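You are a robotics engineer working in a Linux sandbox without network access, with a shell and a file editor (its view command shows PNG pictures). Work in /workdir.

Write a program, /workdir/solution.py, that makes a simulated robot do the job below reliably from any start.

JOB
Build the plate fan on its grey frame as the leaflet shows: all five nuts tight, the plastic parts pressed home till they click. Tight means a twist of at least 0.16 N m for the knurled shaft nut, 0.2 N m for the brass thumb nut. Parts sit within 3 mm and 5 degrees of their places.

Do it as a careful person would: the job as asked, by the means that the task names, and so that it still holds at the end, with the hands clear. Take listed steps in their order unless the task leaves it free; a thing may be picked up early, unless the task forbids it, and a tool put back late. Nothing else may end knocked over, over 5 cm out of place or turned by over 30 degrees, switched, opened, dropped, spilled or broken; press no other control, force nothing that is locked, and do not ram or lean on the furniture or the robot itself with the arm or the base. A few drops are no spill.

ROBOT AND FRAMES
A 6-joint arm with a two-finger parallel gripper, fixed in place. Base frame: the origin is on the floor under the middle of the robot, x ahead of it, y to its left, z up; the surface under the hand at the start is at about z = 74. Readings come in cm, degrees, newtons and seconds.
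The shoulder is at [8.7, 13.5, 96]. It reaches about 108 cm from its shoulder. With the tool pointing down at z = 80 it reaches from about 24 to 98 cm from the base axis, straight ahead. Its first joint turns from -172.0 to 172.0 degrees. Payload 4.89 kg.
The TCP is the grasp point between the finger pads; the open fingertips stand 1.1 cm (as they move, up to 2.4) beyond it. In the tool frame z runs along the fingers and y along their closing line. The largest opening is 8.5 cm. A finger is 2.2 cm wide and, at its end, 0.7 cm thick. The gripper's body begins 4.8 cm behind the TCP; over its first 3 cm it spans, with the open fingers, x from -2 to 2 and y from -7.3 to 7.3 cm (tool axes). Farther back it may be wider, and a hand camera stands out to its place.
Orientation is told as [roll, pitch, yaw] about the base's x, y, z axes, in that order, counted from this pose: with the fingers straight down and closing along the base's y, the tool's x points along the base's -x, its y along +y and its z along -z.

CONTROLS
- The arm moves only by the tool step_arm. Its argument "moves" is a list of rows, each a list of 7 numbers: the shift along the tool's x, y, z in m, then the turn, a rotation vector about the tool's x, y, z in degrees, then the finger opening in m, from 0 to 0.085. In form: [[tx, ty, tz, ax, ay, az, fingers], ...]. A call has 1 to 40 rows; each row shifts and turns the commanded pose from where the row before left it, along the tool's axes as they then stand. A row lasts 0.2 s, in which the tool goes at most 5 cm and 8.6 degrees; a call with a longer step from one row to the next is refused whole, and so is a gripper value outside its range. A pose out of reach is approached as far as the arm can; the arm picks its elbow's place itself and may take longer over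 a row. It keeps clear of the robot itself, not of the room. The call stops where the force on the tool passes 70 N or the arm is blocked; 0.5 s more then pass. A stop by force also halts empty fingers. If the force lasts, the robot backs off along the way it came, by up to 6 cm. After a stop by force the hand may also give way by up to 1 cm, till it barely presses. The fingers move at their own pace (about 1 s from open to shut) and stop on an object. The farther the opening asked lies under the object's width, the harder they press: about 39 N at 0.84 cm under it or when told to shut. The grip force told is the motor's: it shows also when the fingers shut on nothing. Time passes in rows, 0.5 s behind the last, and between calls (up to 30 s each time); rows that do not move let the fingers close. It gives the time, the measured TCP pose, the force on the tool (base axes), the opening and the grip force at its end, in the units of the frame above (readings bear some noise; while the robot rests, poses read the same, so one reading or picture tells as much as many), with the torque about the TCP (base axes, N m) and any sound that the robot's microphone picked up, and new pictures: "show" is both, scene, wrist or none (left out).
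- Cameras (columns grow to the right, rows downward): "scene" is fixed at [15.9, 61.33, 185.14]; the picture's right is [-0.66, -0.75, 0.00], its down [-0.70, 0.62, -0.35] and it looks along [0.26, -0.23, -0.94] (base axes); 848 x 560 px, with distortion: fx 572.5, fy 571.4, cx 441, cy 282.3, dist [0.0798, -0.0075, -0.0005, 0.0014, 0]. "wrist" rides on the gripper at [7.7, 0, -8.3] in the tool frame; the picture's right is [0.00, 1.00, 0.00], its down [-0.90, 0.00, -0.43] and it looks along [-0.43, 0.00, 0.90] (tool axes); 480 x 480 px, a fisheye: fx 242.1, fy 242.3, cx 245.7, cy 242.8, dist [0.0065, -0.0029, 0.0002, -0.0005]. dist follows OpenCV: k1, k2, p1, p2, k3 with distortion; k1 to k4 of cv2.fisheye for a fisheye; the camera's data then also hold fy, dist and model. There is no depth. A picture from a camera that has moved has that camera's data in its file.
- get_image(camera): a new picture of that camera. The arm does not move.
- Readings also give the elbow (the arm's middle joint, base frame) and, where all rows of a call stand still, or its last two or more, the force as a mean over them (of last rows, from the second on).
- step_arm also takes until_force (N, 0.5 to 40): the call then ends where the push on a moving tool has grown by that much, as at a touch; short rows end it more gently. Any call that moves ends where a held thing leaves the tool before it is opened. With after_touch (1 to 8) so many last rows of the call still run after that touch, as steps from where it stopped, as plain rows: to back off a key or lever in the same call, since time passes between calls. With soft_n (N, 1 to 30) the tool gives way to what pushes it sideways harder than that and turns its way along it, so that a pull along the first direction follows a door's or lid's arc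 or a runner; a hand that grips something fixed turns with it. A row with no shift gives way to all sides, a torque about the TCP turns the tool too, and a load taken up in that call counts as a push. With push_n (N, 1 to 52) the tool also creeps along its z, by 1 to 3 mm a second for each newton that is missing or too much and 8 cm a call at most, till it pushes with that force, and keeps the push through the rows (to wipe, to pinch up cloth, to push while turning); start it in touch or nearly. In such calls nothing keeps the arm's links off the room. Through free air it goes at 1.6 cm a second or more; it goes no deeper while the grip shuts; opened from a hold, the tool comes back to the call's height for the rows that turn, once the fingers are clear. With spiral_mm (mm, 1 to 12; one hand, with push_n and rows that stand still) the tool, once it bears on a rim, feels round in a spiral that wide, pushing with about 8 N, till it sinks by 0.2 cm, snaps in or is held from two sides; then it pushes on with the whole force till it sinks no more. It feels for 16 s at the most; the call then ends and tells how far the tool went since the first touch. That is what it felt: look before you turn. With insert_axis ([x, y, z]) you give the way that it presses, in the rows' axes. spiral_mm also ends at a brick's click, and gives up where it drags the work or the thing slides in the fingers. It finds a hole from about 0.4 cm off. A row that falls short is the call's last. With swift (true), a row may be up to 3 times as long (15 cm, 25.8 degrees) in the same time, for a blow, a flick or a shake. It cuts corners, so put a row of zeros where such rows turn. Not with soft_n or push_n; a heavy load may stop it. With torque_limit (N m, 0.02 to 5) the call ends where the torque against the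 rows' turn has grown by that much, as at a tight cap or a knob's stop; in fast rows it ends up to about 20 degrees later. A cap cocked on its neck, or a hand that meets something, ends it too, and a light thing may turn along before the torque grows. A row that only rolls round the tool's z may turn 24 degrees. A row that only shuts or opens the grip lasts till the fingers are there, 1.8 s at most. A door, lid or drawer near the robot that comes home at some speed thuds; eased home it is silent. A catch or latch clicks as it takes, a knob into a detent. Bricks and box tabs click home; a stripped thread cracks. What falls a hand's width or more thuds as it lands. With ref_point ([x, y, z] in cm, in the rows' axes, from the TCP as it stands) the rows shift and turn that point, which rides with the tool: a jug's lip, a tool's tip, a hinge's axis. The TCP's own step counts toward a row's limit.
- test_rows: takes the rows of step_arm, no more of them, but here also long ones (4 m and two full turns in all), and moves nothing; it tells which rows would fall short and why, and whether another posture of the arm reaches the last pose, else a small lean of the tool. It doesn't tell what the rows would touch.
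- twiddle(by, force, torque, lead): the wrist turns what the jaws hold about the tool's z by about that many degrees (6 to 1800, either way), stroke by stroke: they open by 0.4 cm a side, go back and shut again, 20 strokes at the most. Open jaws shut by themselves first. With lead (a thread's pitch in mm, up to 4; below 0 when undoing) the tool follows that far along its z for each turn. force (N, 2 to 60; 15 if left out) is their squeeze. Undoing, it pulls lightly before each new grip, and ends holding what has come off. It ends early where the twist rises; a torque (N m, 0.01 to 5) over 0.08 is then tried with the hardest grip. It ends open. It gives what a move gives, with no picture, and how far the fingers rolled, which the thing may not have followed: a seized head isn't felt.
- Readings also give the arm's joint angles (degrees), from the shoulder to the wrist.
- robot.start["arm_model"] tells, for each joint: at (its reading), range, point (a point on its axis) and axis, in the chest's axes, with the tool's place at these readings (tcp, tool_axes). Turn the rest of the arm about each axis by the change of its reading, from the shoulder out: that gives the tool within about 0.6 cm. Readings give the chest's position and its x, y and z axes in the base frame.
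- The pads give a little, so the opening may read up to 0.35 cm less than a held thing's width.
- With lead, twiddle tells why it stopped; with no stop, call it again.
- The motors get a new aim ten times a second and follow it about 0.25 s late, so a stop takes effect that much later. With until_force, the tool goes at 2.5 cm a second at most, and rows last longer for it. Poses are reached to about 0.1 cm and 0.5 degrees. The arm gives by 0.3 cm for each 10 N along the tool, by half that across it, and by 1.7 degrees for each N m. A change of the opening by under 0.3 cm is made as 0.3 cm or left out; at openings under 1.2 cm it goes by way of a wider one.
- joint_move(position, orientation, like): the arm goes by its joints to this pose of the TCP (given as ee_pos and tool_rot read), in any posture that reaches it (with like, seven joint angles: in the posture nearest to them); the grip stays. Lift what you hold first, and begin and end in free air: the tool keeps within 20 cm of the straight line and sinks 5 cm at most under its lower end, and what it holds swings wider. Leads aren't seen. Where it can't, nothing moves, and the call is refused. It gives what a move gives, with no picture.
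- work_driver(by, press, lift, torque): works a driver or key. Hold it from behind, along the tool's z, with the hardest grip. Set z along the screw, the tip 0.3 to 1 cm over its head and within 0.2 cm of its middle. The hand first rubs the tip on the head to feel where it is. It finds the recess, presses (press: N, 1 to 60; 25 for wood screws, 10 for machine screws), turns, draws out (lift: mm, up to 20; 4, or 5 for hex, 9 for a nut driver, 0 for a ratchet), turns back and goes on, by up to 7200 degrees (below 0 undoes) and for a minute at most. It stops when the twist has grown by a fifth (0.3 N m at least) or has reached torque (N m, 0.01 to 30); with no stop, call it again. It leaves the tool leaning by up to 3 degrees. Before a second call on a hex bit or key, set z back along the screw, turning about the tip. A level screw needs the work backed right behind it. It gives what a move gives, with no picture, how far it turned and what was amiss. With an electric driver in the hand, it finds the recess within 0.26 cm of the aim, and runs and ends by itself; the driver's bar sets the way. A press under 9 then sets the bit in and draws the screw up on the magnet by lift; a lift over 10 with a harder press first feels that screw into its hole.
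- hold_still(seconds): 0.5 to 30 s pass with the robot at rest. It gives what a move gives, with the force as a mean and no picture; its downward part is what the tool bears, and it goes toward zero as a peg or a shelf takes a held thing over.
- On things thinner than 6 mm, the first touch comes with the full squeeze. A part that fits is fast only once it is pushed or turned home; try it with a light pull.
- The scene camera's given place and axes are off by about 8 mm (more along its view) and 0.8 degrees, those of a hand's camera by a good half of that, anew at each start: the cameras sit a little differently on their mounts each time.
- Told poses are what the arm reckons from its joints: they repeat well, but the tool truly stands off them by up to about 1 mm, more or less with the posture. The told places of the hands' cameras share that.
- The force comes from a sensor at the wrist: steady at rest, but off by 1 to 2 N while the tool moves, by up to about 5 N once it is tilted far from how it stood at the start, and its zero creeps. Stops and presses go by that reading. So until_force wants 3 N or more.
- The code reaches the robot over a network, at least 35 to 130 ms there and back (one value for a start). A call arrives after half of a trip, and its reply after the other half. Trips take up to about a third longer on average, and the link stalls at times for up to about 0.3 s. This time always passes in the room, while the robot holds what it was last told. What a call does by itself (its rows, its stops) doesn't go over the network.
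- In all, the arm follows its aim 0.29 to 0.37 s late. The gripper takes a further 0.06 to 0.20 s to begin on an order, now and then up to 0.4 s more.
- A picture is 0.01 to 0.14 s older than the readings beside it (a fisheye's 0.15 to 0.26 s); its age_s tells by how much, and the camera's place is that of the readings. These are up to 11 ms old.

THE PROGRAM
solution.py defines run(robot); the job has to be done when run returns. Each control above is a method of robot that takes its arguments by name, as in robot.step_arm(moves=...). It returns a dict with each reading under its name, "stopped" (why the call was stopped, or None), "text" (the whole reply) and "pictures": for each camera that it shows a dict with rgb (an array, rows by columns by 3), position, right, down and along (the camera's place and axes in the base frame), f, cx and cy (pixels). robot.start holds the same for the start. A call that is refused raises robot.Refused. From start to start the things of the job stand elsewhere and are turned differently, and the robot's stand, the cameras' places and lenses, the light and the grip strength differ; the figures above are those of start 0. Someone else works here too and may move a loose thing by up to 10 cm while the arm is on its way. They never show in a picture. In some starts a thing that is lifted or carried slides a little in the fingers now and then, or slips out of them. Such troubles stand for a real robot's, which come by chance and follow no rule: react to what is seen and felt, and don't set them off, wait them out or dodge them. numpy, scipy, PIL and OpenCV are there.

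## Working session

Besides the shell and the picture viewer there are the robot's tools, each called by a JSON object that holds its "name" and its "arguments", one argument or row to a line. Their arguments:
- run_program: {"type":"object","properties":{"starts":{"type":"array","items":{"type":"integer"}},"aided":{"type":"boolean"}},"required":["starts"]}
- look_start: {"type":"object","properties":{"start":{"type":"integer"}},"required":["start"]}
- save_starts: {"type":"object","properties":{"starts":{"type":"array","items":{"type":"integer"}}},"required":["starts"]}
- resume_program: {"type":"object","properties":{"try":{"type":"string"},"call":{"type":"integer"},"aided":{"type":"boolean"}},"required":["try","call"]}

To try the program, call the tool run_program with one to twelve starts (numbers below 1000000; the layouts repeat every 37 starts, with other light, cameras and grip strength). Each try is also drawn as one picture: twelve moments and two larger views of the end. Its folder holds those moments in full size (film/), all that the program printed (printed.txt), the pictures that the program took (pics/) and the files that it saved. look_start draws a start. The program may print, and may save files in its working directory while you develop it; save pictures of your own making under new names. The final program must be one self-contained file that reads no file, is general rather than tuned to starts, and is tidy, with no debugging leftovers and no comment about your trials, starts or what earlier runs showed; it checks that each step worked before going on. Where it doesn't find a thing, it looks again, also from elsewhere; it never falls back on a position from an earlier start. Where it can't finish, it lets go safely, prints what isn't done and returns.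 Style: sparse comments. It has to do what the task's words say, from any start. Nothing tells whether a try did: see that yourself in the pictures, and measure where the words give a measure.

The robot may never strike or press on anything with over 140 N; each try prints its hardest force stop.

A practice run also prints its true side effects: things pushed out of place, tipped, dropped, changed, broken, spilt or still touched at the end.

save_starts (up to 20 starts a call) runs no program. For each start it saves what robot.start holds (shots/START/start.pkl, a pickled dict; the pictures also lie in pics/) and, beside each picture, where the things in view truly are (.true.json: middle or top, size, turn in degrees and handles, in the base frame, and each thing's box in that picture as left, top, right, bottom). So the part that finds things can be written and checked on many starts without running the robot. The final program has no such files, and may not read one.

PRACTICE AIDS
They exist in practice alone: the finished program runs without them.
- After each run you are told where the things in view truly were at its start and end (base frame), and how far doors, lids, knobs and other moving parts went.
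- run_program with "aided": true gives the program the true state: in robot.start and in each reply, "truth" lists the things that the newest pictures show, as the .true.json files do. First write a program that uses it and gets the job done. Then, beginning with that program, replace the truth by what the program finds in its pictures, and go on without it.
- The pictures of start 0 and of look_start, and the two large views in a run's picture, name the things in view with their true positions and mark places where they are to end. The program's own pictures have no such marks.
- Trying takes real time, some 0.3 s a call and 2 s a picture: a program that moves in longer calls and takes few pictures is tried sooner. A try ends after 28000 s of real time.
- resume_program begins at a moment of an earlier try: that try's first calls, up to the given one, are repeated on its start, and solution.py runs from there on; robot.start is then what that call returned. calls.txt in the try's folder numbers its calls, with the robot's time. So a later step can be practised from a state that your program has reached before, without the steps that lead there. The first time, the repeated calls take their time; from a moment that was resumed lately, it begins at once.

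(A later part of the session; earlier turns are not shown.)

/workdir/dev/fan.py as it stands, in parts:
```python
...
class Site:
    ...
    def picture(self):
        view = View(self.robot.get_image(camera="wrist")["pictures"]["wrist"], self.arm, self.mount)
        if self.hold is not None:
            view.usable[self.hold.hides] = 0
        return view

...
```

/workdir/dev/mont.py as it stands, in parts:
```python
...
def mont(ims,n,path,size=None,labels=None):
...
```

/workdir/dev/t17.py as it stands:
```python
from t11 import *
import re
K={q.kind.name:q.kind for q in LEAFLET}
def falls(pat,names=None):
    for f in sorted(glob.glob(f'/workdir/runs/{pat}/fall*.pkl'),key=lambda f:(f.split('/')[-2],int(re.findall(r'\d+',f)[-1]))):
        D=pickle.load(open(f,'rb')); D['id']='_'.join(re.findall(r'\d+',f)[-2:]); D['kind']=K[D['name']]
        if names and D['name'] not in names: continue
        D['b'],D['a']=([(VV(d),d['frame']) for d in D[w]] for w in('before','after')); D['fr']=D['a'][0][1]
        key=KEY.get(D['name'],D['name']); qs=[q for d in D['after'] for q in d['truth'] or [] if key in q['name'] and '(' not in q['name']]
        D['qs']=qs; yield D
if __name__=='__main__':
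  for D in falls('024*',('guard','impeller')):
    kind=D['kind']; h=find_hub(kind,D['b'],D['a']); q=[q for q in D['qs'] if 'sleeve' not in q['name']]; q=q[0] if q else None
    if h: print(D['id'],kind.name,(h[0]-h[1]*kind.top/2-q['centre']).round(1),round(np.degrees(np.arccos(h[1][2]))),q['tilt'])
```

{"name": "run_program", "arguments": {
  "starts": [222,223,224,225,226,227,228,230,231,232,233,245],
  "aided": true
}}

```text
start 222: the program ran to its end; ended at 2834 s after 1144 calls; force stops 1, the hardest at 70 N; side effects: none; picture: runs/031_start222/film.png
truly, at the start (base frame, cm): plate fan frame middle [52.4, 38.9, 79.5], turned -90.0 degrees; small stator middle [67.8, 27.6, 75.2], turned 156.0 degrees; sealed bearing middle [32.4, 67.3, 74.5], turned 96.0 degrees; sealed bearing middle [35.0, 18.6, 74.5], turned -179.0 degrees; brass spacer middle [41.5, 57.7, 74.6], turned 90.0 degrees; small rotor middle [40.8, 3.7, 76.9], turned -118.0 degrees; guard sleeve middle [35.6, 57.8, 75.8], turned 22.0 degrees; guard sleeve middle [34.1, 44.0, 75.8], turned 156.0 degrees; guard sleeve middle [31.2, 48.3, 75.8], turned 102.0 degrees; guard sleeve middle [39.3, 64.8, 75.8], turned 145.0 degrees; small wire guard middle [59.5, 66.3, 76.5], turned -1.0 degrees; knurled shaft nut middle [35.9, 23.8, 74.8], turned 87.0 degrees; blue impeller middle [57.3, 14.1, 75.6], turned -88.0 degrees; white nose cap middle [65.0, -6.7, 75.0], turned 142.0 degrees; terminal block middle [38.1, 10.9, 75.1], turned -179.0 degrees; small capacitor middle [34.3, 30.1, 75.3], turned 166.0 degrees
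truly, at the end (base frame, cm): plate fan frame middle [54.3, 38.9, 79.5], turned -86.0 degrees; small rotor middle [54.1, 42.1, 77.8], turned 146.0 degrees; guard sleeve middle [35.6, 57.8, 75.8], turned 22.0 degrees; guard sleeve middle [34.1, 44.0, 75.8], turned 156.0 degrees; guard sleeve middle [31.2, 48.3, 75.8], turned 102.0 degrees; guard sleeve middle [39.3, 64.8, 75.8], turned 145.0 degrees; small wire guard middle [59.5, 66.3, 76.5], turned -1.0 degrees; blue impeller middle [54.1, 41.9, 79.1], turned -85.0 degrees; white nose cap middle [54.1, 42.1, 81.7], turned 166.0 degrees; terminal cover middle [55.7, 29.1, 76.6], turned -86.0 degrees; brass thumb nut middle [34.3, 81.6, 74.8], turned 15.0 degrees; brass thumb nut middle [32.9, 35.2, 74.8], turned 105.0 degrees; brass thumb nut middle [56.0, 83.1, 74.8], turned -113.0 degrees; brass thumb nut middle [43.4, 90.8, 74.8], turned -9.0 degrees; plate fan leaflet middle [85.9, 44.8, 87.3], turned -97.0 degrees
real 3626s

start 223: the program ran to its end; ended at 3266 s after 1452 calls; force stops 0; side effects: none; picture: runs/031_start223/film.png
truly, at the start (base frame, cm): plate fan frame middle [59.8, 32.8, 79.5], turned -86.0 degrees; small stator middle [42.5, 0.9, 75.2], turned 82.0 degrees; sealed bearing middle [66.8, 51.8, 74.5], turned -115.0 degrees; sealed bearing middle [53.3, 52.8, 74.5], turned -11.0 degrees; brass spacer middle [43.3, 41.0, 74.6], turned -36.0 degrees; small rotor middle [46.2, 9.3, 76.9], turned -102.0 degrees; guard sleeve middle [51.4, 85.7, 75.8], turned -142.0 degrees; guard sleeve middle [40.7, 27.3, 75.8], turned 30.0 degrees; guard sleeve middle [38.1, 52.1, 75.8], turned -90.0 degrees; guard sleeve middle [57.8, 79.1, 75.8], turned -20.0 degrees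; small wire guard middle [75.0, 68.4, 76.5], turned 117.0 degrees; knurled shaft nut middle [43.3, 34.5, 74.8], turned -121.0 degrees; blue impeller middle [62.0, 8.4, 75.6], turned -74.0 degrees; white nose cap middle [72.9, -14.2, 75.0], turned 121.0 degrees; terminal block middle [43.3, 17.5, 75.1], turned -131.0 degrees; small capacitor middle [43.3, 52.6, 75.3], turned 151.0 degrees
truly, at the end (base frame, cm): plate fan frame middle [57.8, 31.5, 79.5], turned -84.0 degrees; small rotor middle [57.6, 34.6, 77.8], turned -31.0 degrees; guard sleeve middle [50.4, 25.7, 81.4], turned 8.0 degrees; guard sleeve middle [48.8, 41.7, 81.4], turned -154.0 degrees; guard sleeve middle [64.7, 43.3, 81.4], turned -6.0 degrees; guard sleeve middle [66.3, 27.4, 81.4], turned 77.0 degrees; small wire guard middle [57.6, 34.5, 82.5], turned -84.0 degrees; blue impeller middle [57.6, 34.4, 79.1], turned -69.0 degrees; white nose cap middle [57.6, 34.6, 81.7], turned 146.0 degrees; terminal cover middle [58.9, 21.6, 76.4], turned -84.0 degrees; brass thumb nut middle [66.3, 27.4, 84.3], turned 30.0 degrees; brass thumb nut middle [20.8, -0.6, 5.3], turned -142.0 degrees; brass thumb nut middle [52.4, 73.8, 74.8], turned -152.0 degrees; brass thumb nut middle [41.0, 61.8, 74.8], turned 109.0 degrees
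real 4184s

start 224: the program ran to its end; ended at 2720 s after 1288 calls; force stops 0; side effects: none; picture: runs/031_start224/film.png
truly, at the start (base frame, cm): plate fan frame middle [55.3, 31.4, 79.5], turned -89.0 degrees; small stator middle [40.9, 5.6, 75.2], turned 173.0 degrees; sealed bearing middle [30.1, 58.4, 74.5], turned -120.0 degrees; sealed bearing middle [37.8, 47.4, 74.5], turned -75.0 degrees; brass spacer middle [28.9, 13.5, 74.6], turned -32.0 degrees; small rotor middle [59.6, -9.6, 76.9], turned -43.0 degrees; guard sleeve middle [35.2, 34.5, 75.8], turned 177.0 degrees; guard sleeve middle [37.2, 62.0, 75.8], turned 51.0 degrees; guard sleeve middle [31.1, 35.1, 75.8], turned 31.0 degrees; guard sleeve middle [36.4, 56.5, 75.8], turned -168.0 degrees; small wire guard middle [59.9, 58.3, 76.5], turned 68.0 degrees; knurled shaft nut middle [36.9, 15.4, 74.8], turned -28.0 degrees; blue impeller middle [57.1, 7.1, 75.6], turned -92.0 degrees; white nose cap middle [48.5, -8.1, 75.0], turned 151.0 degrees; terminal block middle [37.8, 24.9, 75.1], turned 105.0 degrees; small capacitor middle [30.4, 51.2, 75.3], turned -105.0 degrees
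truly, at the end (base frame, cm): plate fan frame middle [55.3, 31.5, 79.5], turned -89.0 degrees; small rotor middle [55.3, 34.6, 77.8], turned -25.0 degrees; guard sleeve middle [63.0, 42.8, 81.4], turned -180.0 degrees; guard sleeve middle [63.4, 26.8, 81.4], turned 2.0 degrees; guard sleeve middle [47.4, 26.4, 81.4], turned -103.0 degrees; guard sleeve middle [47.1, 42.4, 81.4], turned 144.0 degrees; small wire guard middle [57.9, 52.0, 77.6], turned 123.0 degrees; blue impeller middle [55.2, 34.5, 79.1], turned -113.0 degrees; white nose cap middle [55.3, 34.6, 81.7], turned -177.0 degrees; terminal cover middle [55.6, 21.6, 76.4], turned -89.0 degrees; brass thumb nut middle [41.5, 52.7, 74.8], turned -96.0 degrees; brass thumb nut middle [30.9, 83.7, 74.8], turned -141.0 degrees; brass thumb nut middle [42.4, 67.1, 74.8], turned -24.0 degrees; brass thumb nut middle [50.1, 73.2, 74.8], turned -145.0 degrees; plate fan leaflet middle [86.3, 38.7, 87.3], turned -84.0 degrees
real 3509s

start 225: the program ran to its end; ended at 3380 s after 1407 calls; force stops 0; side effects: pf thumb3 on the floor; picture: runs/031_start225/film.png
truly, at the start (base frame, cm): plate fan frame middle [55.9, 37.2, 79.5], turned -96.0 degrees; small stator middle [38.9, 3.0, 75.2], turned 79.0 degrees; sealed bearing middle [34.0, 66.1, 74.5], turned 139.0 degrees; sealed bearing middle [75.4, 49.4, 74.5], turned 102.0 degrees; brass spacer middle [44.2, 74.9, 74.6], turned -54.0 degrees; small rotor middle [39.8, 15.4, 76.9], turned -72.0 degrees; guard sleeve middle [33.8, 37.7, 75.8], turned 45.0 degrees; guard sleeve middle [50.2, 80.4, 75.8], turned 106.0 degrees; guard sleeve middle [48.3, 55.2, 75.8], turned 61.0 degrees; guard sleeve middle [46.5, 70.8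, 75.8], turned -176.0 degrees; small wire guard middle [64.7, 68.1, 76.5], turned -76.0 degrees; knurled shaft nut middle [37.7, 31.7, 74.8], turned -53.0 degrees; blue impeller middle [60.5, 14.4, 75.6], turned -90.0 degrees; white nose cap middle [71.6, -6.9, 75.0], turned -169.0 degrees; terminal block middle [65.5, -0.2, 75.1], turned -120.0 degrees; small capacitor middle [40.7, 42.4, 75.3], turned 115.0 degrees
truly, at the end (base frame, cm): plate fan frame middle [55.9, 37.2, 79.5], turned -96.0 degrees; small rotor middle [56.2, 40.3, 77.8], turned 28.0 degrees; guard sleeve middle [47.5, 33.1, 81.4], turned -141.0 degrees; guard sleeve middle [64.9, 47.4, 81.4], turned 76.0 degrees; guard sleeve middle [49.0, 49.0, 81.4], turned 125.0 degrees; guard sleeve middle [63.4, 31.4, 81.4], turned 119.0 degrees; small wire guard middle [56.2, 40.3, 82.5], turned -6.0 degrees; blue impeller middle [56.2, 40.1, 79.1], turned -96.0 degrees; white nose cap middle [56.2, 40.3, 81.7], turned -154.0 degrees; terminal cover middle [54.9, 27.3, 76.4], turned -96.0 degrees; brass thumb nut middle [49.0, 49.0, 84.3], turned -35.0 degrees; brass thumb nut middle [33.9, 62.2, 74.7], turned 71.0 degrees; brass thumb nut middle [63.4, 31.5, 84.3], turned -25.0 degrees; brass thumb nut middle [-32.3, 56.8, 1.2], turned -170.0 degrees; plate fan leaflet middle [91.0, 46.6, 87.3], turned -93.0 degrees
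real 4459s

start 226: the program ran to its end; ended at 3294 s after 1400 calls; force stops 0; side effects: pf thumb2 on the floor; picture: runs/031_start226/film.png
truly, at the start (base frame, cm): plate fan frame middle [60.4, 44.3, 79.5], turned 90.0 degrees; small stator middle [36.4, 9.0, 75.2], turned -45.0 degrees; sealed bearing middle [32.6, 82.6, 74.5], turned -88.0 degrees; sealed bearing middle [44.5, 29.1, 74.5], turned 132.0 degrees; brass spacer middle [47.4, 17.7, 74.6], turned 2.0 degrees; small rotor middle [52.7, -0.3, 76.9], turned -172.0 degrees; guard sleeve middle [33.0, 69.9, 75.8], turned -97.0 degrees; guard sleeve middle [35.0, 86.9, 75.8], turned -159.0 degrees; guard sleeve middle [42.8, 52.0, 75.8], turned -52.0 degrees; guard sleeve middle [40.1, 64.9, 75.8], turned 19.0 degrees; small wire guard middle [56.6, 72.1, 76.5], turned 89.0 degrees; knurled shaft nut middle [29.9, 57.9, 74.8], turned -110.0 degrees; blue impeller middle [57.9, 20.9, 75.6], turned -93.0 degrees; white nose cap middle [41.3, -4.0, 75.0], turned 135.0 degrees; terminal block middle [34.4, 19.6, 75.1], turned -161.0 degrees; small capacitor middle [41.8, 37.8, 75.3], turned 120.0 degrees
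truly, at the end (base frame, cm): plate fan frame middle [60.2, 44.3, 79.5], turned 90.0 degrees; small rotor middle [60.2, 41.2, 77.8], turned -152.0 degrees; guard sleeve middle [68.2, 33.1, 81.4], turned 179.0 degrees; guard sleeve middle [52.2, 49.3, 81.4], turned -109.0 degrees; guard sleeve middle [52.2, 33.3, 81.4], turned -93.0 degrees; guard sleeve middle [68.2, 49.1, 81.4], turned -1.0 degrees; small wire guard middle [60.2, 41.2, 82.5], turned 90.0 degrees; blue impeller middle [60.2, 41.0, 79.1], turned -103.0 degrees; white nose cap middle [60.2, 41.2, 81.7], turned -173.0 degrees; terminal cover middle [60.3, 54.2, 76.4], turned -90.0 degrees; brass thumb nut middle [39.0, 27.2, 74.8], turned 75.0 degrees; brass thumb nut middle [68.2, 33.2, 84.3], turned -92.0 degrees; brass thumb nut middle [52.3, 49.3, 84.3], turned -158.0 degrees; plate fan leaflet middle [86.2, 44.1, 87.3], turned -100.0 degrees; blue plate fan bench bin middle [89.0, 3.0, 79.0], turned -88.0 degrees
real 4253s

start 227: the program ran to its end; ended at 3063 s after 1251 calls; force stops 0; side effects: none; picture: runs/031_start227/film.png
truly, at the start (base frame, cm): plate fan frame middle [51.8, 38.6, 79.5], turned -91.0 degrees; small stator middle [52.4, 1.0, 75.2], turned -178.0 degrees; sealed bearing middle [46.1, 60.9, 74.5], turned -114.0 degrees; sealed bearing middle [36.0, 42.4, 74.5], turned -117.0 degrees; brass spacer middle [29.3, 31.0, 74.6], turned 140.0 degrees; small rotor middle [40.9, 11.4, 76.9], turned -45.0 degrees; guard sleeve middle [33.1, 37.5, 75.8], turned -142.0 degrees; guard sleeve middle [38.9, 50.7, 75.8], turned -39.0 degrees; guard sleeve middle [31.0, 72.8, 75.8], turned -86.0 degrees; guard sleeve middle [35.4, 72.3, 75.8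], turned -52.0 degrees; small wire guard middle [56.5, 77.8, 76.5], turned 79.0 degrees; knurled shaft nut middle [30.5, 24.8, 74.8], turned 16.0 degrees; blue impeller middle [54.3, 15.6, 75.6], turned -91.0 degrees; white nose cap middle [35.7, -2.1, 75.0], turned 62.0 degrees; terminal block middle [28.9, 43.1, 75.1], turned 72.0 degrees; small capacitor middle [53.8, 57.7, 75.3], turned -124.0 degrees
truly, at the end (base frame, cm): plate fan frame middle [51.8, 38.5, 79.5], turned -90.0 degrees; small rotor middle [51.8, 41.6, 77.8], turned -46.0 degrees; guard sleeve middle [43.8, 33.7, 81.4], turned 157.0 degrees; guard sleeve middle [59.8, 33.5, 81.4], turned -30.0 degrees; guard sleeve middle [43.9, 49.6, 81.4], turned 124.0 degrees; small wire guard middle [51.9, 41.6, 82.5], turned 180.0 degrees; blue impeller middle [51.8, 41.5, 79.1], turned -93.0 degrees; white nose cap middle [51.8, 41.6, 81.7], turned 101.0 degrees; terminal cover middle [51.8, 28.6, 76.4], turned -90.0 degrees; brass thumb nut middle [38.2, 33.7, 74.8], turned -8.0 degrees; brass thumb nut middle [59.8, 33.6, 84.3], turned 102.0 degrees; brass thumb nut middle [39.5, 84.3, 74.8], turned 147.0 degrees; brass thumb nut middle [43.9, 49.7, 84.3], turned 58.0 degrees; plate fan leaflet middle [81.4, 52.2, 87.3], turned -96.0 degrees
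real 4091s

start 228: the program ran to its end; ended at 1271 s after 436 calls; force stops 0; side effects: none; picture: runs/031_start228/film.png
truly, at the start (base frame, cm): plate fan frame middle [62.0, -21.6, 79.5], turned -142.0 degrees; small stator middle [37.7, -22.0, 75.2], turned 56.0 degrees; sealed bearing middle [66.5, 2.9, 74.5], turned 96.0 degrees; sealed bearing middle [40.8, -15.0, 74.5], turned -150.0 degrees; brass spacer middle [61.1, -0.2, 74.6], turned 180.0 degrees; small rotor middle [26.8, -41.6, 76.9], turned 118.0 degrees; guard sleeve middle [58.9, 4.0, 75.8], turned 175.0 degrees; guard sleeve middle [69.8, -3.9, 75.8], turned 18.0 degrees; guard sleeve middle [73.1, 1.5, 75.8], turned 1.0 degrees; guard sleeve middle [65.4, 9.5, 75.8], turned 142.0 degrees; small wire guard middle [92.3, 1.0, 76.5], turned -30.0 degrees; knurled shaft nut middle [39.2, -34.1, 74.8], turned -90.0 degrees; blue impeller middle [47.3, -46.0, 75.6], turned -165.0 degrees; white nose cap middle [27.1, -55.6, 75.0], turned 67.0 degrees; terminal block middle [32.9, -26.7, 75.1], turned 167.0 degrees; small capacitor middle [53.5, -9.3, 75.3], turned 37.0 degrees
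truly, at the end (base frame, cm): plate fan frame middle [61.9, -21.5, 79.5], turned -142.0 degrees; sealed bearing middle [64.3, -19.6, 79.9], turned 26.0 degrees; small rotor middle [64.3, -19.6, 77.8], turned 168.0 degrees; guard sleeve middle [58.9, 4.0, 75.8], turned 175.0 degrees; guard sleeve middle [69.8, -3.9, 75.8], turned 18.0 degrees; guard sleeve middle [73.1, 1.5, 75.8], turned 1.0 degrees; guard sleeve middle [65.4, 9.5, 75.8], turned 142.0 degrees; small wire guard middle [92.3, 1.0, 76.5], turned -30.0 degrees; knurled shaft nut middle [39.2, -34.1, 74.8], turned -90.0 degrees; blue impeller middle [47.3, -46.0, 75.6], turned -165.0 degrees; white nose cap middle [27.1, -55.6, 75.0], turned 67.0 degrees; terminal block middle [32.9, -26.7, 75.1], turned 167.0 degrees; small capacitor middle [53.5, -9.3, 75.3], turned 37.0 degrees; terminal cover middle [41.3, -67.0, 75.9], turned -130.0 degrees; brass thumb nut middle [76.9, -6.4, 74.8], turned 160.0 degrees; brass thumb nut middle [77.2, -30.2, 74.8], turned -135.0 degrees
real 1828s

start 230: the program ran to its end; ended at 3247 s after 1427 calls; force stops 0; side effects: none; picture: runs/031_start230/film.png
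truly, at the start (base frame, cm): plate fan frame middle [61.4, 32.3, 79.5], turned -1.0 degrees; small stator middle [55.3, -12.4, 75.2], turned -128.0 degrees; sealed bearing middle [52.1, 10.9, 74.5], turned -19.0 degrees; sealed bearing middle [42.2, 16.4, 74.5], turned -126.0 degrees; brass spacer middle [50.5, 61.5, 74.6], turned 84.0 degrees; small rotor middle [51.5, 4.0, 76.9], turned -90.0 degrees; guard sleeve middle [72.6, 45.8, 75.8], turned 44.0 degrees; guard sleeve middle [70.5, 73.8, 75.8], turned 34.0 degrees; guard sleeve middle [48.4, 67.6, 75.8], turned 102.0 degrees; guard sleeve middle [41.9, 59.1, 75.8], turned -113.0 degrees; small wire guard middle [63.5, 60.0, 76.5], turned -90.0 degrees; knurled shaft nut middle [49.9, 17.2, 74.8], turned 15.0 degrees; blue impeller middle [69.4, 9.2, 75.6], turned -86.0 degrees; white nose cap middle [43.1, 4.9, 75.0], turned -166.0 degrees; terminal block middle [48.7, 47.6, 75.1], turned -155.0 degrees; small capacitor middle [44.5, 40.7, 75.3], turned 86.0 degrees
truly, at the end (base frame, cm): plate fan frame middle [62.9, 30.5, 79.5], turned 0.0 degrees; small rotor middle [59.9, 30.5, 77.8], turned -105.0 degrees; guard sleeve middle [72.7, 45.8, 75.8], turned 44.0 degrees; guard sleeve middle [70.5, 73.8, 75.8], turned 34.0 degrees; guard sleeve middle [48.4, 67.6, 75.8], turned 102.0 degrees; guard sleeve middle [41.9, 59.1, 75.8], turned -113.0 degrees; small wire guard middle [63.5, 60.0, 76.5], turned -90.0 degrees; blue impeller middle [59.7, 30.4, 79.1], turned -161.0 degrees; white nose cap middle [59.9, 30.5, 81.7], turned -97.0 degrees; terminal block middle [72.8, 28.7, 76.0], turned 180.0 degrees; small capacitor middle [72.8, 32.3, 76.2], turned 0.0 degrees; terminal cover middle [79.3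, -7.7, 75.9], turned 150.0 degrees; brass thumb nut middle [43.8, 73.4, 74.8], turned -177.0 degrees; brass thumb nut middle [37.4, 44.6, 74.8], turned 21.0 degrees; brass thumb nut middle [48.8, 74.0, 74.8], turned 6.0 degrees; brass thumb nut middle [51.1, 53.2, 74.8], turned -119.0 degrees
real 3930s

start 231: the program ran to its end; ended at 2722 s after 1182 calls; force stops 0; side effects: none; picture: runs/031_start231/film.png
truly, at the start (base frame, cm): plate fan frame middle [71.3, 53.0, 79.5], turned -91.0 degrees; small stator middle [48.1, 28.4, 75.2], turned 127.0 degrees; sealed bearing middle [55.3, 51.8, 74.5], turned -12.0 degrees; sealed bearing middle [43.7, 78.2, 74.5], turned -130.0 degrees; brass spacer middle [55.3, 32.1, 74.6], turned -162.0 degrees; small rotor middle [56.8, 24.4, 76.9], turned -93.0 degrees; guard sleeve middle [47.6, 50.6, 75.8], turned -88.0 degrees; guard sleeve middle [58.1, 66.0, 75.8], turned 73.0 degrees; guard sleeve middle [49.5, 78.5, 75.8], turned 135.0 degrees; guard sleeve middle [54.8, 62.5, 75.8], turned 169.0 degrees; small wire guard middle [68.6, 79.0, 76.5], turned -87.0 degrees; knurled shaft nut middle [46.2, 18.0, 74.8], turned 127.0 degrees; blue impeller middle [70.9, 29.8, 75.6], turned -92.0 degrees; white nose cap middle [56.5, 11.4, 75.0], turned 144.0 degrees; terminal block middle [64.2, 19.3, 75.1], turned 27.0 degrees; small capacitor middle [47.3, 84.5, 75.3], turned -54.0 degrees
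truly, at the end (base frame, cm): plate fan frame middle [71.3, 53.0, 79.5], turned -91.0 degrees; small rotor middle [71.3, 56.1, 77.8], turned 15.0 degrees; guard sleeve middle [47.6, 50.6, 75.8], turned -88.0 degrees; guard sleeve middle [58.1, 66.0, 75.8], turned 73.0 degrees; guard sleeve middle [49.5, 78.5, 75.8], turned 135.0 degrees; guard sleeve middle [54.8, 62.5, 75.8], turned 169.0 degrees; small wire guard middle [68.6, 79.0, 76.5], turned -87.0 degrees; blue impeller middle [71.3, 56.0, 79.1], turned -98.0 degrees; white nose cap middle [71.3, 56.1, 81.7], turned -4.0 degrees; terminal cover middle [71.1, 43.2, 76.4], turned 89.0 degrees; brass thumb nut middle [44.7, 64.3, 74.8], turned 15.0 degrees; brass thumb nut middle [49.0, 57.3, 74.8], turned -165.0 degrees; brass thumb nut middle [51.8, 71.0, 74.8], turned 34.0 degrees; brass thumb nut middle [55.9, 84.1, 74.8], turned 170.0 degrees; plate fan leaflet middle [98.9, 53.1, 87.3], turned -72.0 degrees
real 3412s

start 232: the program ran to its end; ended at 3655 s after 1573 calls; force stops 0; side effects: none; picture: runs/031_start232/film.png
truly, at the start (base frame, cm): plate fan frame middle [51.5, 37.4, 79.5], turned 2.0 degrees; small stator middle [47.8, 17.2, 75.2], turned 174.0 degrees; sealed bearing middle [46.3, 55.3, 74.5], turned -134.0 degrees; sealed bearing middle [37.5, 60.8, 74.5], turned 69.0 degrees; brass spacer middle [37.7, 73.8, 74.6], turned 55.0 degrees; small rotor middle [39.0, -5.2, 76.9], turned -169.0 degrees; guard sleeve middle [45.9, 83.7, 75.8], turned -74.0 degrees; guard sleeve middle [51.4, 76.4, 75.8], turned -15.0 degrees; guard sleeve middle [44.6, 65.4, 75.8], turned 146.0 degrees; guard sleeve middle [34.5, 87.0, 75.8], turned 153.0 degrees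; small wire guard middle [67.1, 66.1, 76.5], turned 32.0 degrees; knurled shaft nut middle [58.9, 19.8, 74.8], turned -11.0 degrees; blue impeller middle [60.5, 9.4, 75.6], turned -90.0 degrees; white nose cap middle [48.9, -9.2, 75.0], turned 69.0 degrees; terminal block middle [59.5, -8.0, 75.1], turned -89.0 degrees; small capacitor middle [51.1, 62.9, 75.3], turned -32.0 degrees
truly, at the end (base frame, cm): plate fan frame middle [53.4, 36.1, 79.5], turned 2.0 degrees; small rotor middle [50.3, 36.1, 77.8], turned -77.0 degrees; guard sleeve middle [45.9, 83.7, 75.8], turned -74.0 degrees; guard sleeve middle [51.4, 76.4, 75.8], turned -15.0 degrees; guard sleeve middle [44.6, 65.4, 75.8], turned 146.0 degrees; guard sleeve middle [34.5, 87.0, 75.8], turned 153.0 degrees; small wire guard middle [67.1, 66.1, 76.5], turned 32.0 degrees; blue impeller middle [50.2, 36.0, 79.1], turned -151.0 degrees; white nose cap middle [50.3, 36.1, 81.7], turned 111.0 degrees; terminal block middle [63.4, 34.6, 76.0], turned 1.0 degrees; small capacitor middle [63.3, 38.2, 76.2], turned 2.0 degrees; terminal cover middle [72.1, 34.3, 77.0], turned 3.0 degrees; brass thumb nut middle [34.9, 49.9, 74.8], turned 26.0 degrees; brass thumb nut middle [48.0, 71.0, 74.8], turned -94.0 degrees; brass thumb nut middle [34.6, 30.1, 74.8], turned 126.0 degrees; brass thumb nut middle [39.1, 67.5, 74.8], turned 124.0 degrees
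real 4320s

start 233: the program ran to its end; ended at 2808 s after 1295 calls; force stops 0; side effects: none; picture: runs/031_start233/film.png
truly, at the start (base frame, cm): plate fan frame middle [51.0, 48.9, 79.5], turned -90.0 degrees; small stator middle [31.6, 48.6, 75.2], turned 158.0 degrees; sealed bearing middle [31.5, 59.8, 74.5], turned -162.0 degrees; sealed bearing middle [35.1, 12.5, 74.5], turned 105.0 degrees; brass spacer middle [64.6, 43.3, 74.6], turned 19.0 degrees; small rotor middle [43.0, 19.3, 76.9], turned -95.0 degrees; guard sleeve middle [41.5, 71.6, 75.8], turned -60.0 degrees; guard sleeve middle [33.8, 54.6, 75.8], turned 12.0 degrees; guard sleeve middle [29.6, 79.7, 75.8], turned -156.0 degrees; guard sleeve middle [41.0, 66.6, 75.8], turned -161.0 degrees; small wire guard middle [58.5, 75.3, 76.5], turned 84.0 degrees; knurled shaft nut middle [29.7, 67.9, 74.8], turned 0.0 degrees; blue impeller middle [62.7, 24.6, 75.6], turned -81.0 degrees; white nose cap middle [35.1, 20.7, 75.0], turned -90.0 degrees; terminal block middle [28.6, 20.0, 75.1], turned 105.0 degrees; small capacitor middle [35.7, 70.9, 75.3], turned 0.0 degrees
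truly, at the end (base frame, cm): plate fan frame middle [50.7, 49.0, 79.5], turned -89.0 degrees; small rotor middle [50.7, 52.1, 77.8], turned -22.0 degrees; guard sleeve middle [58.7, 44.2, 81.4], turned -109.0 degrees; guard sleeve middle [42.6, 60.0, 81.4], turned 23.0 degrees; guard sleeve middle [58.6, 60.1, 81.4], turned -111.0 degrees; guard sleeve middle [42.7, 44.0, 81.4], turned 136.0 degrees; small wire guard middle [58.5, 75.3, 76.5], turned 84.0 degrees; blue impeller middle [50.7, 52.0, 79.1], turned -90.0 degrees; white nose cap middle [50.7, 52.1, 81.7], turned 102.0 degrees; terminal cover middle [50.8, 39.1, 76.4], turned -89.0 degrees; brass thumb nut middle [47.2, 91.6, 74.8], turned 40.0 degrees; brass thumb nut middle [40.3, 89.2, 74.8], turned -111.0 degrees; brass thumb nut middle [39.8, 82.8, 74.8], turned -114.0 degrees; brass thumb nut middle [33.0, 96.6, 74.8], turned -77.0 degrees; plate fan leaflet middle [81.8, 58.9, 87.3], turned -89.0 degrees
real 3461s

start 245: the program ran to its end; ended at 3267 s after 1404 calls; force stops 0; side effects: none; picture: runs/031_start245/film.png
truly, at the start (base frame, cm): plate fan frame middle [52.8, 38.3, 79.5], turned -84.0 degrees; small stator middle [39.1, 15.1, 75.2], turned 23.0 degrees; sealed bearing middle [28.9, 32.0, 74.5], turned 172.0 degrees; sealed bearing middle [36.1, 51.7, 74.5], turned 167.0 degrees; brass spacer middle [32.8, 15.3, 74.6], turned 89.0 degrees; small rotor middle [36.3, 1.8, 76.9], turned -55.0 degrees; guard sleeve middle [52.4, 85.3, 75.8], turned -106.0 degrees; guard sleeve middle [37.8, 63.1, 75.8], turned -12.0 degrees; guard sleeve middle [32.3, 74.4, 75.8], turned 178.0 degrees; guard sleeve middle [29.2, 86.2, 75.8], turned -145.0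 degrees; small wire guard middle [62.0, 70.5, 76.5], turned 177.0 degrees; knurled shaft nut middle [36.6, 31.0, 74.8], turned -82.0 degrees; blue impeller middle [54.1, 11.8, 75.6], turned -90.0 degrees; white nose cap middle [47.9, -0.7, 75.0], turned 89.0 degrees; terminal block middle [29.2, 25.7, 75.1], turned -49.0 degrees; small capacitor middle [32.2, 43.0, 75.3], turned 131.0 degrees
truly, at the end (base frame, cm): plate fan frame middle [52.0, 39.2, 79.5], turned -90.0 degrees; small rotor middle [52.0, 42.3, 77.8], turned -164.0 degrees; guard sleeve middle [44.0, 34.3, 81.4], turned -39.0 degrees; guard sleeve middle [66.0, 50.0, 74.8], turned 162.0 degrees; guard sleeve middle [44.1, 50.3, 81.4], turned 38.0 degrees; guard sleeve middle [60.0, 34.3, 81.4], turned -143.0 degrees; small wire guard middle [62.0, 70.5, 76.5], turned 177.0 degrees; blue impeller middle [52.0, 42.1, 79.1], turned -74.0 degrees; white nose cap middle [52.0, 42.3, 81.7], turned 98.0 degrees; terminal cover middle [52.0, 29.3, 76.4], turned -90.0 degrees; brass thumb nut middle [28.6, 65.3, 74.8], turned -49.0 degrees; brass thumb nut middle [37.5, 43.8, 74.8], turned -36.0 degrees; brass thumb nut middle [44.0, 65.0, 74.8], turned -19.0 degrees; brass thumb nut middle [33.1, 58.3, 74.8], turned 23.0 degrees
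real 4020s
```

```bash
cd /workdir/runs; for d in 031_*; do echo "$d drops $(grep -c DROP $d/events.txt) slips $(grep -c SLIP $d/events.txt) done $(grep -c DONE $d/events.txt) $(grep END $d/events.txt | cut -c1-120)"; done; grep -h "70 N\|passed" 031_start222/log.txt | cut -c1-300 | head -3
```

```text
031_start222 drops 5 slips 0 done 10 1142 END Failed('no cover was found') 
031_start223 drops 6 slips 1 done 17 1450 END Failed('TEST OVER') 
031_start224 drops 4 slips 1 done 15 1286 END Failed('no guard was found') 
031_start225 drops 4 slips 3 done 18 1405 END Failed('TEST OVER') 
031_start226 drops 5 slips 0 done 18 1398 END Failed('TEST OVER') 
031_start227 drops 4 slips 0 done 18 1249 END Failed('TEST OVER') 
031_start228 drops 1 slips 0 done 4 434 END Failed('no rotor was found') 
031_start230 drops 7 slips 1 done 10 1425 END Failed('TEST OVER') 
031_start231 drops 6 slips 1 done 11 1180 END Failed('TEST OVER') 
031_start232 drops 5 slips 5 done 10 1571 END Failed('no cover was found') 
031_start233 drops 6 slips 0 done 15 1293 END Failed('TEST OVER') 
031_start245 drops 6 slips 2 done 14 1402 END Failed('TEST OVER') 
1016 step 1  p[52.88, 30.65, 7.23] r[-0.4, 0.1, 90.9] F[-7.4, 1.3, 11.2] M[-0.16, 0.18, 0.01] g1.16/1.1 | joints allow a turn about the tool's z of: [240.0, -100.0] | hardest press of base, trunk or arm so far: 81 N | stops so far: 2, the hardest at 70 N | stopped in row 1: the force on the tool pas
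1017 step 1  p[52.84, 30.64, 7.24] r[-0.7, 0.1, 90.9] F[0.1, 1.5, -0.8] M[-0.24, 0.04, -0.02] g7.36/0.0 | joints allow a turn about the tool's z of: [240.0, -100.0] | hardest press of base, trunk or arm so far: 81 N | stops so far: 2, the hardest at 70 N
1018 step 6  p[52.82, 30.63, 15.83] r[-0.9, 0.0, 90.9] F[0.0, 1.7, -1.0] M[-0.23, 0.03, -0.01] g7.36/0.1 | joints allow a turn about the tool's z of: [240.0, -100.0] | hardest press of base, trunk or arm so far: 81 N | stops so far: 2, the hardest at 70 N
```

```bash
cd /workdir/runs; F='fit_frame\|fit_part\|is_bare\|plan_set_down\|slide view\|frame_stayed'; echo 222; awk '$1>=940' 031_start222/events.txt | grep -v "$F" | cut -c1-175 | head -40; echo 228; awk '$1>=215' 031_start228/events.txt | grep -v "$F" | cut -c1-175 | head -30; echo 224; sed -n '/DROP guard/,$p' 031_start224/events.txt | grep -v "$F" | cut -c1-175 | head -20
```

```text
222
949 lower capacitor@(13.0, 1.8) -> True foot 1.00 F [-2.6, 2.8, 6.8]
949 insert capacitor@(13.0, 1.8) -> True 
957 feel_top capacitor 0.45 -> 1.13 
961 press capacitor@(13.0, 1.8) -> None F [-4.7, -0.4, 19.4] h 5.91 True gap 0.0
963 DONE capacitor@(13.0, 1.8) real 3053s cpu 349s
977 locate cover -> (cover (51.31 -5.23 45.49)) 
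978 plan_grasp cover (51.31 -5.23 45.49) -> G((51.31 -5.23 3.90) 315.49 0 5.40) 
987 close_on cover G((51.31 -5.23 3.90) 315.49 0 5.40) -> True 
989 grasp cover (51.31 -5.23 45.49) G((51.31 -5.23 3.90) 315.49 0 5.40) -> True gap 5.45 yaw -44 tilt 0 (-0.03 -0.00 3.94)
992 DROP cover (16.42 -0.17 16.94)
993 put_down -> False 
1003 FALLEN cover -> (11.50 0.50)cover~(6.20 6.20)4.22 tips 4.7 truth ((13.00 0.60 2.60 4))
1006 plan_roll cover~(6.20 6.20)4.22 (59.41 16.03 3.42) -> G((59.05 16.01 2.79) 3.42 -30 6.20) 
1017 FISH shut G((53.02 30.53 6.19) 90 0 6.33) rel yaw 179 cost 158 crowd 3 above -0.0 gap 1.16 False
1017 take_out cover~(6.20 6.20)4.22 (53.01 30.54 90.52) G((53.02 30.53 6.19) 90 0 6.33) -> False 
1028 FALLEN cover -> None truth ((13.00 3.20 2.60 4))
1028 fish cover view -> None 
1032 find_frame -> view (54.21 42.03 276.00)
1059 survey 16 36 -> None 
1092 survey 11 31 -> None 
1140 survey 8 27 -> None 
1142 locate cover RAISED Failed('no cover was found')
1142 END Failed('no cover was found') 
228
219 lower bearing@(0.0, 0.0) -> True foot 5.40 F [-0.5, 0.4, 5.0]
219 insert bearing@(0.0, 0.0) -> True 
221 DONE bearing@(0.0, 0.0) real 749s cpu 83s
235 locate rotor -> (rotor (26.75 -41.61 0.00)) 
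236 plan_grasp rotor (26.75 -41.61 0.00) -> G((26.75 -41.61 5.71) 240.00 0 4.15) 
247 close_on rotor G((26.75 -41.61 5.71) 240.00 0 4.15) -> True 
249 grasp rotor (26.75 -41.61 0.00) G((26.75 -41.61 5.71) 240.00 0 4.15) -> True gap 4.11 yaw -120 tilt 0 (-0.00 0.00 5.76)
253 DROP rotor (-0.34 1.18 18.76)
254 put_down -> False 
265 FALLEN rotor -> (-0.63 2.91)rotor~(5.41 4.57)6.20 tips 6.1 truth ((-0.40 2.40 6.60 43))
268 plan_roll rotor~(5.41 4.57)6.20 (62.46 -41.67 -376.34) -> G((61.96 -41.52 4.06) -376.34 -30 4.57) 
280 FISH shut G((66.87 -21.65 7.93) 320 0 4.68) rel yaw 102 cost 117 crowd 1 above 0.1 gap 5.44 True
285 take_out rotor~(5.41 4.57)6.20 (66.74 -21.58 141.00) G((66.87 -21.65 7.93) 320 0 4.68) -> False 
297 FALLEN rotor -> None truth ((0.00 0.00 3.80 0))
297 fish rotor view -> None 
331 survey 16 36 -> None 
374 survey 11 31 -> None 
432 survey 8 27 -> None 
434 locate rotor RAISED Failed('no rotor was found')
434 END Failed('no rotor was found') 
224
1144 DROP guard (-10.18 2.17 19.31)
1145 put_down -> False 
1155 FALLEN guard -> None truth ((-11.80 3.30 6.90 34))
1155 fish guard view -> None 
1185 survey 16 36 -> None 
1222 survey 11 31 -> None 
1284 survey 8 27 -> None 
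1286 locate guard RAISED Failed('no guard was found')
1286 END Failed('no guard was found') 
```

```bash
cd /workdir/runs; F='fit_frame\|fit_part\|is_bare\|plan_set_down\|slide view\|frame_stayed\|close_on\|plan_grasp'; echo 232; sed -n '/DONE capac/,$p' 031_start232/events.txt | grep -v "$F" | cut -c1-175 | head -64
```

```text
232
1375 DONE capacitor@(13.0, 1.8) real 3786s cpu 454s
1389 locate cover -> (cover (76.64 -10.29 26.68)) 
1403 grasp cover (76.64 -10.29 26.68) G((76.64 -10.29 3.90) 296.68 0 5.40) -> True gap 5.43 yaw -63 tilt 0 (-0.01 -0.00 3.86)
1408 DROP cover (14.68 -1.03 16.86)
1409 put_down -> False 
1420 FALLEN cover -> None truth ()
1420 fish cover view -> None 
1451 survey 16 36 -> None 
1495 survey 11 31 -> None 
1563 survey 8 27 -> None 
1571 locate cover RAISED Failed('no cover was found')
1571 END Failed('no cover was found') 
```

```bash
cd /workdir/dev; cat > t29.py <<'E'
from t17 import *
ims=[];lab=[]
for pat,ids in (('031_start222',('1003','1028')),('031_start232',('1420',)),('031_start224',('1155',))):
    for D in falls(pat):
        if D['id'].split('_')[1] in ids:
            for v,f in D['a']: ims.append(v.picture['rgb'][20:420,40:440]); lab.append(D['id'])
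mont(ims,5,'/workdir/a.png',290,lab)
E
python3 t29.py; awk '$1>=1012 && $1<=1018' ../runs/031_start222/log.txt | cut -c1-130
```

```text
1012 step 4  p[52.97, 30.51, 21.04] r[0.0, -0.1, 89.9] F[0.0, 0.6, -0.4] M[-0.08, 0.03, 0.0] g7.33/0.1 | joints allow a turn about
1013 step 4  p[53.04, 30.55, 21.02] r[0.0, -0.1, 89.9] F[-0.8, 1.2, -0.5] M[-0.15, -0.08, -0.01] g7.33/0.0 | joints allow a turn a
1014 step 39 {'until_force': 6} p[53.01, 30.62, 7.77] r[0.0, -0.1, 89.9] F[-0.2, 1.7, -0.1] M[-0.23, 0.0, 0.01] g7.33/0.1 | joints
1015 step 16 {'until_force': 5} p[53.03, 30.62, 6.16] r[0.0, -0.1, 89.9] F[-0.6, 1.4, -0.3] M[-0.19, -0.06, -0.01] g7.33/0.1 | joi
1016 step 1  p[52.88, 30.65, 7.23] r[-0.4, 0.1, 90.9] F[-7.4, 1.3, 11.2] M[-0.16, 0.18, 0.01] g1.16/1.1 | joints allow a turn abou
1017 step 1  p[52.84, 30.64, 7.24] r[-0.7, 0.1, 90.9] F[0.1, 1.5, -0.8] M[-0.24, 0.04, -0.02] g7.36/0.0 | joints allow a turn abou
1018 step 6  p[52.82, 30.63, 15.83] r[-0.9, 0.0, 90.9] F[0.0, 1.7, -1.0] M[-0.23, 0.03, -0.01] g7.36/0.1 | joints allow a turn abo
```

View /workdir/a.png

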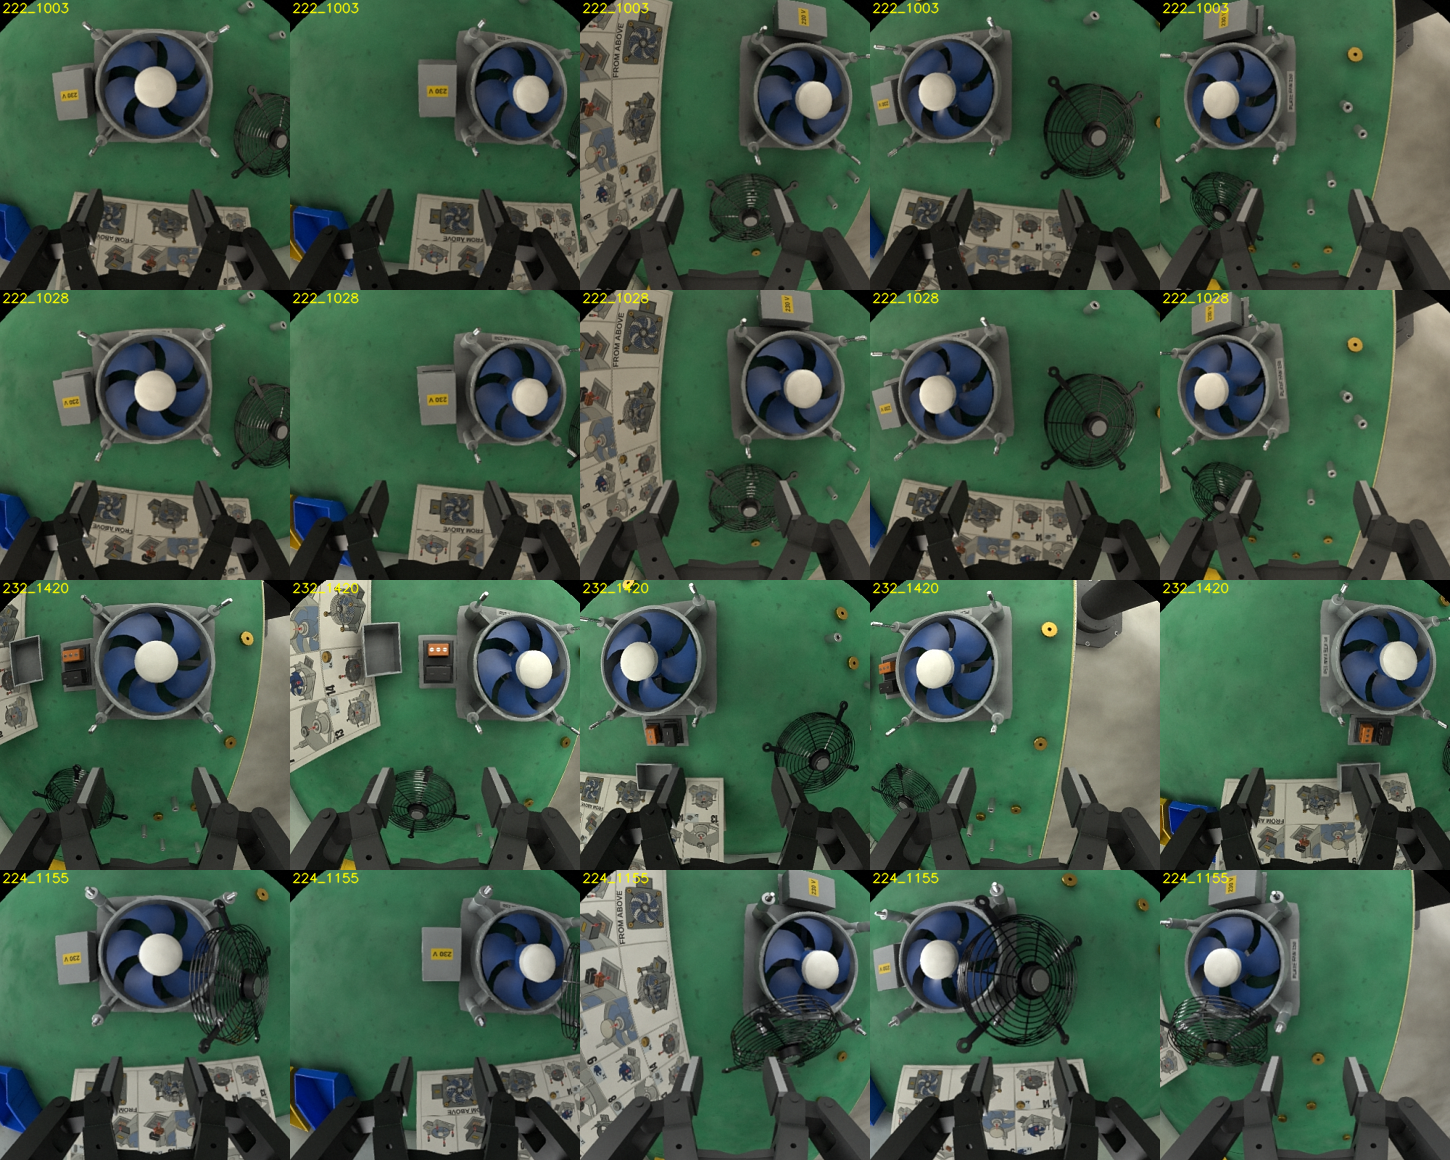

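```bash
cd /workdir/runs; F='fit_frame\|fit_part\|is_bare\|plan_set_down\|slide view\|frame_stayed\|close_on\|plan_grasp\|lower\|insert\|feel_top\|tighten\|stands\|plan_roll'; for n in 223 225 226; do echo $n; sed -n '/DONE guard/,$p' 031_start$n/events.txt | grep -v "$F" | cut -c1-190 | head -22; done; echo 227;  sed -n '/DONE cover/,$p' 031_start227/events.txt | grep "DROP\|FALLEN\|DONE" | cut -c1-150
```

```text
223
1212 DONE guard@(0.0, 0.0) real 3433s cpu 251s
1228 locate thumb nut -> (thumb nut (38.10 77.06 0.00)) 
1242 grasp thumb nut (38.10 77.06 0.00) G((38.10 77.06 2.68) 60.00 0 2.40) -> True gap 2.42 yaw 60 tilt 0 (-0.01 -0.00 2.64)
1246 DROP thumb nut (-30.09 -7.11 16.05)
1247 put_down -> False 
1258 FALLEN thumb nut -> None truth ()
1258 fish thumb nut view -> None 
1273 locate thumb nut -> (thumb nut (39.59 70.17 0.00)) 
1288 grasp thumb nut (39.59 70.17 0.00) G((39.59 70.17 2.68) 190.00 0 2.40) -> True gap 2.42 yaw 190 tilt 0 (-0.06 0.00 2.68)
1300 put_down -> True 
1316 locate thumb nut -> (thumb nut (39.60 70.17 0.00)) 
1329 grasp thumb nut (39.60 70.17 0.00) G((39.60 70.17 2.68) 190.00 0 2.40) -> True gap 2.42 yaw 190 tilt -0 (0.04 -0.00 2.67)
1344 DONE thumb nut@(8.0, 8.0) real 3995s cpu 260s
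1369 locate thumb nut -> (thumb nut~(2.50 2.50)1.50 (41.76 73.83 90.00)) 
1382 grasp thumb nut~(2.50 2.50)1.50 (41.76 73.83 90.00) G((41.76 72.79 2.76) 90.00 -30 2.50) -> True gap 2.42 yaw 90 tilt -30 (0.47 -0.00 2.94)
1388 put_down G((51.50 54.38 2.29) -4.56 60 2.50) -> True 
1390 locate thumb nut -> (thumb nut~(1.75 2.45)2.02 (49.37 54.54 357.00)) 
1406 grasp thumb nut~(1.75 2.45)2.02 (49.37 54.54 357.00) G((47.96 54.61 2.76) 357.00 -30 2.45) -> True gap 2.42 yaw -3 tilt -30 (0.22 -0.00 3.12)
1412 put_down G((51.20 63.10 2.29) -14.34 60 2.45) -> True 
1423 locate thumb nut -> (thumb nut (49.60 63.48 0.00)) 
1435 grasp thumb nut (49.60 63.48 0.00) G((49.60 63.48 2.68) 50.00 0 2.40) -> True gap 2.42 yaw 50 tilt 0 (0.00 -0.00 2.73)
1439 DROP thumb nut (-6.79 -8.40 16.00)
225
1142 DONE guard@(0.0, 0.0) real 3344s cpu 235s
1157 locate thumb nut -> (thumb nut (39.08 76.66 0.00)) 
1171 grasp thumb nut (39.08 76.66 0.00) G((39.08 76.66 2.68) 60.00 0 2.40) -> True gap 2.43 yaw 60 tilt 0 (0.05 0.00 2.72)
1175 DROP thumb nut (-20.51 -11.30 16.00)
1176 put_down -> False 
1188 FALLEN thumb nut -> None truth ()
1188 fish thumb nut view -> None 
1208 locate thumb nut -> (thumb nut (39.64 66.80 0.00)) 
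1223 grasp thumb nut (39.64 66.80 0.00) G((39.64 66.80 2.68) 50.00 0 2.40) -> True gap 2.43 yaw 50 tilt 0 (-0.05 -0.00 2.62)
1240 DONE thumb nut@(8.0, 8.0) real 3830s cpu 243s
1261 locate thumb nut -> (thumb nut (48.72 65.02 0.00)) 
1275 grasp thumb nut (48.72 65.02 0.00) G((48.72 65.02 2.68) 50.00 0 2.40) -> True gap 2.43 yaw 50 tilt -0 (0.05 0.00 2.71)
1278 DROP thumb nut (-9.60 -8.14 16.01)
1279 put_down -> False 
1292 FALLEN thumb nut -> None truth ()
1292 fish thumb nut view -> None 
1302 locate thumb nut -> (thumb nut (35.56 84.63 0.00)) 
1320 grasp thumb nut (35.56 84.63 0.00) G((35.73 84.32 2.89) 300.00 15 2.40) -> True gap 0.95 yaw -60 tilt 15 (-0.38 0.00 2.87)
1321 SLIP False thumb nut tcp (35.73 84.33 15.99) src (35.56 84.63 0.00) []
1322 put_down G((44.45 59.46 2.89) 46.29 15 2.40) -> False 
1332 FALLEN thumb nut -> None truth ()
1332 fish thumb nut view -> None 
226
1122 DONE guard@(0.0, 0.0) real 3157s cpu 222s
1136 locate thumb nut -> (thumb nut (35.66 64.70 0.00)) 
1150 grasp thumb nut (35.66 64.70 0.00) G((35.66 64.70 2.68) 50.00 0 2.40) -> True gap 2.41 yaw 50 tilt 0 (-0.04 0.00 2.65)
1154 DROP thumb nut (14.74 14.97 16.02)
1155 put_down -> False 
1165 FALLEN thumb nut -> None truth ()
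1165 fish thumb nut view -> None 
1181 locate thumb nut -> (thumb nut (35.20 40.76 0.00)) 
1193 grasp thumb nut (35.20 40.76 0.00) G((35.20 40.76 2.68) 60.00 0 2.40) -> True gap 2.45 yaw 60 tilt -0 (0.01 0.00 2.67)
1206 put_down -> True 
1217 locate thumb nut -> (thumb nut (35.19 40.72 0.00)) 
1232 grasp thumb nut (35.19 40.72 0.00) G((35.19 40.72 2.68) 60.00 0 2.40) -> True gap 2.41 yaw 60 tilt 0 (-0.04 0.00 2.74)
1247 DONE thumb nut@(8.0, 8.0) real 3671s cpu 231s
1268 locate thumb nut -> (thumb nut~(2.50 2.50)1.50 (41.26 55.45 90.00)) 
1285 grasp thumb nut~(2.50 2.50)1.50 (41.26 55.45 90.00) G((41.26 54.41 2.76) 90.00 -30 2.50) -> True gap 2.41 yaw 90 tilt -30 (0.45 0.00 2.90)
1291 put_down G((41.41 49.15 2.29) 85.15 60 2.50) -> True 
1293 locate thumb nut -> (thumb nut~(1.82 2.36)2.01 (41.20 46.93 447.00)) 
1307 grasp thumb nut~(1.82 2.36)2.01 (41.20 46.93 447.00) G((41.13 45.55 2.77) 447.00 -30 2.36) -> True gap 2.41 yaw 87 tilt -30 (0.16 -0.00 3.07)
1313 put_down G((43.82 56.86 2.29) 103.82 60 2.36) -> True 
1323 locate thumb nut -> (thumb nut (44.24 55.42 0.00)) 
1334 grasp thumb nut (44.24 55.42 0.00) G((44.24 55.42 2.68) 40.00 0 2.40) -> True gap 2.41 yaw 40 tilt 0 (0.03 -0.00 2.60)
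1337 DROP thumb nut (7.53 8.85 16.10)
227
779 DONE cover@(13.0, 0.0) real 2453s cpu 229s
816 DONE sleeve@(8.0, 8.0) real 2534s cpu 231s
845 DROP sleeve (-14.62 -9.88 16.90)
859 FALLEN sleeve -> None truth ((4.20 -18.70 1.80 0) (8.10 8.00 7.40 0))
902 DONE sleeve@(-8.0, -8.0) real 2732s cpu 239s
947 DONE sleeve@(8.0, -8.0) real 2847s cpu 241s
1021 DONE sleeve@(-8.0, 8.0) real 3028s cpu 245s
1081 DONE guard@(0.0, 0.0) real 3149s cpu 249s
1113 DROP thumb nut (-4.36 0.18 15.98)
1124 FALLEN thumb nut -> (-6.85 -1.35)thumb nut~(2.40 2.55)1.50 tips 10.0 truth ()
1194 DONE thumb nut@(8.0, 8.0) real 3697s cpu 270s
1249 DONE thumb nut@(-8.0, -8.0) real 4089s cpu 272s
```

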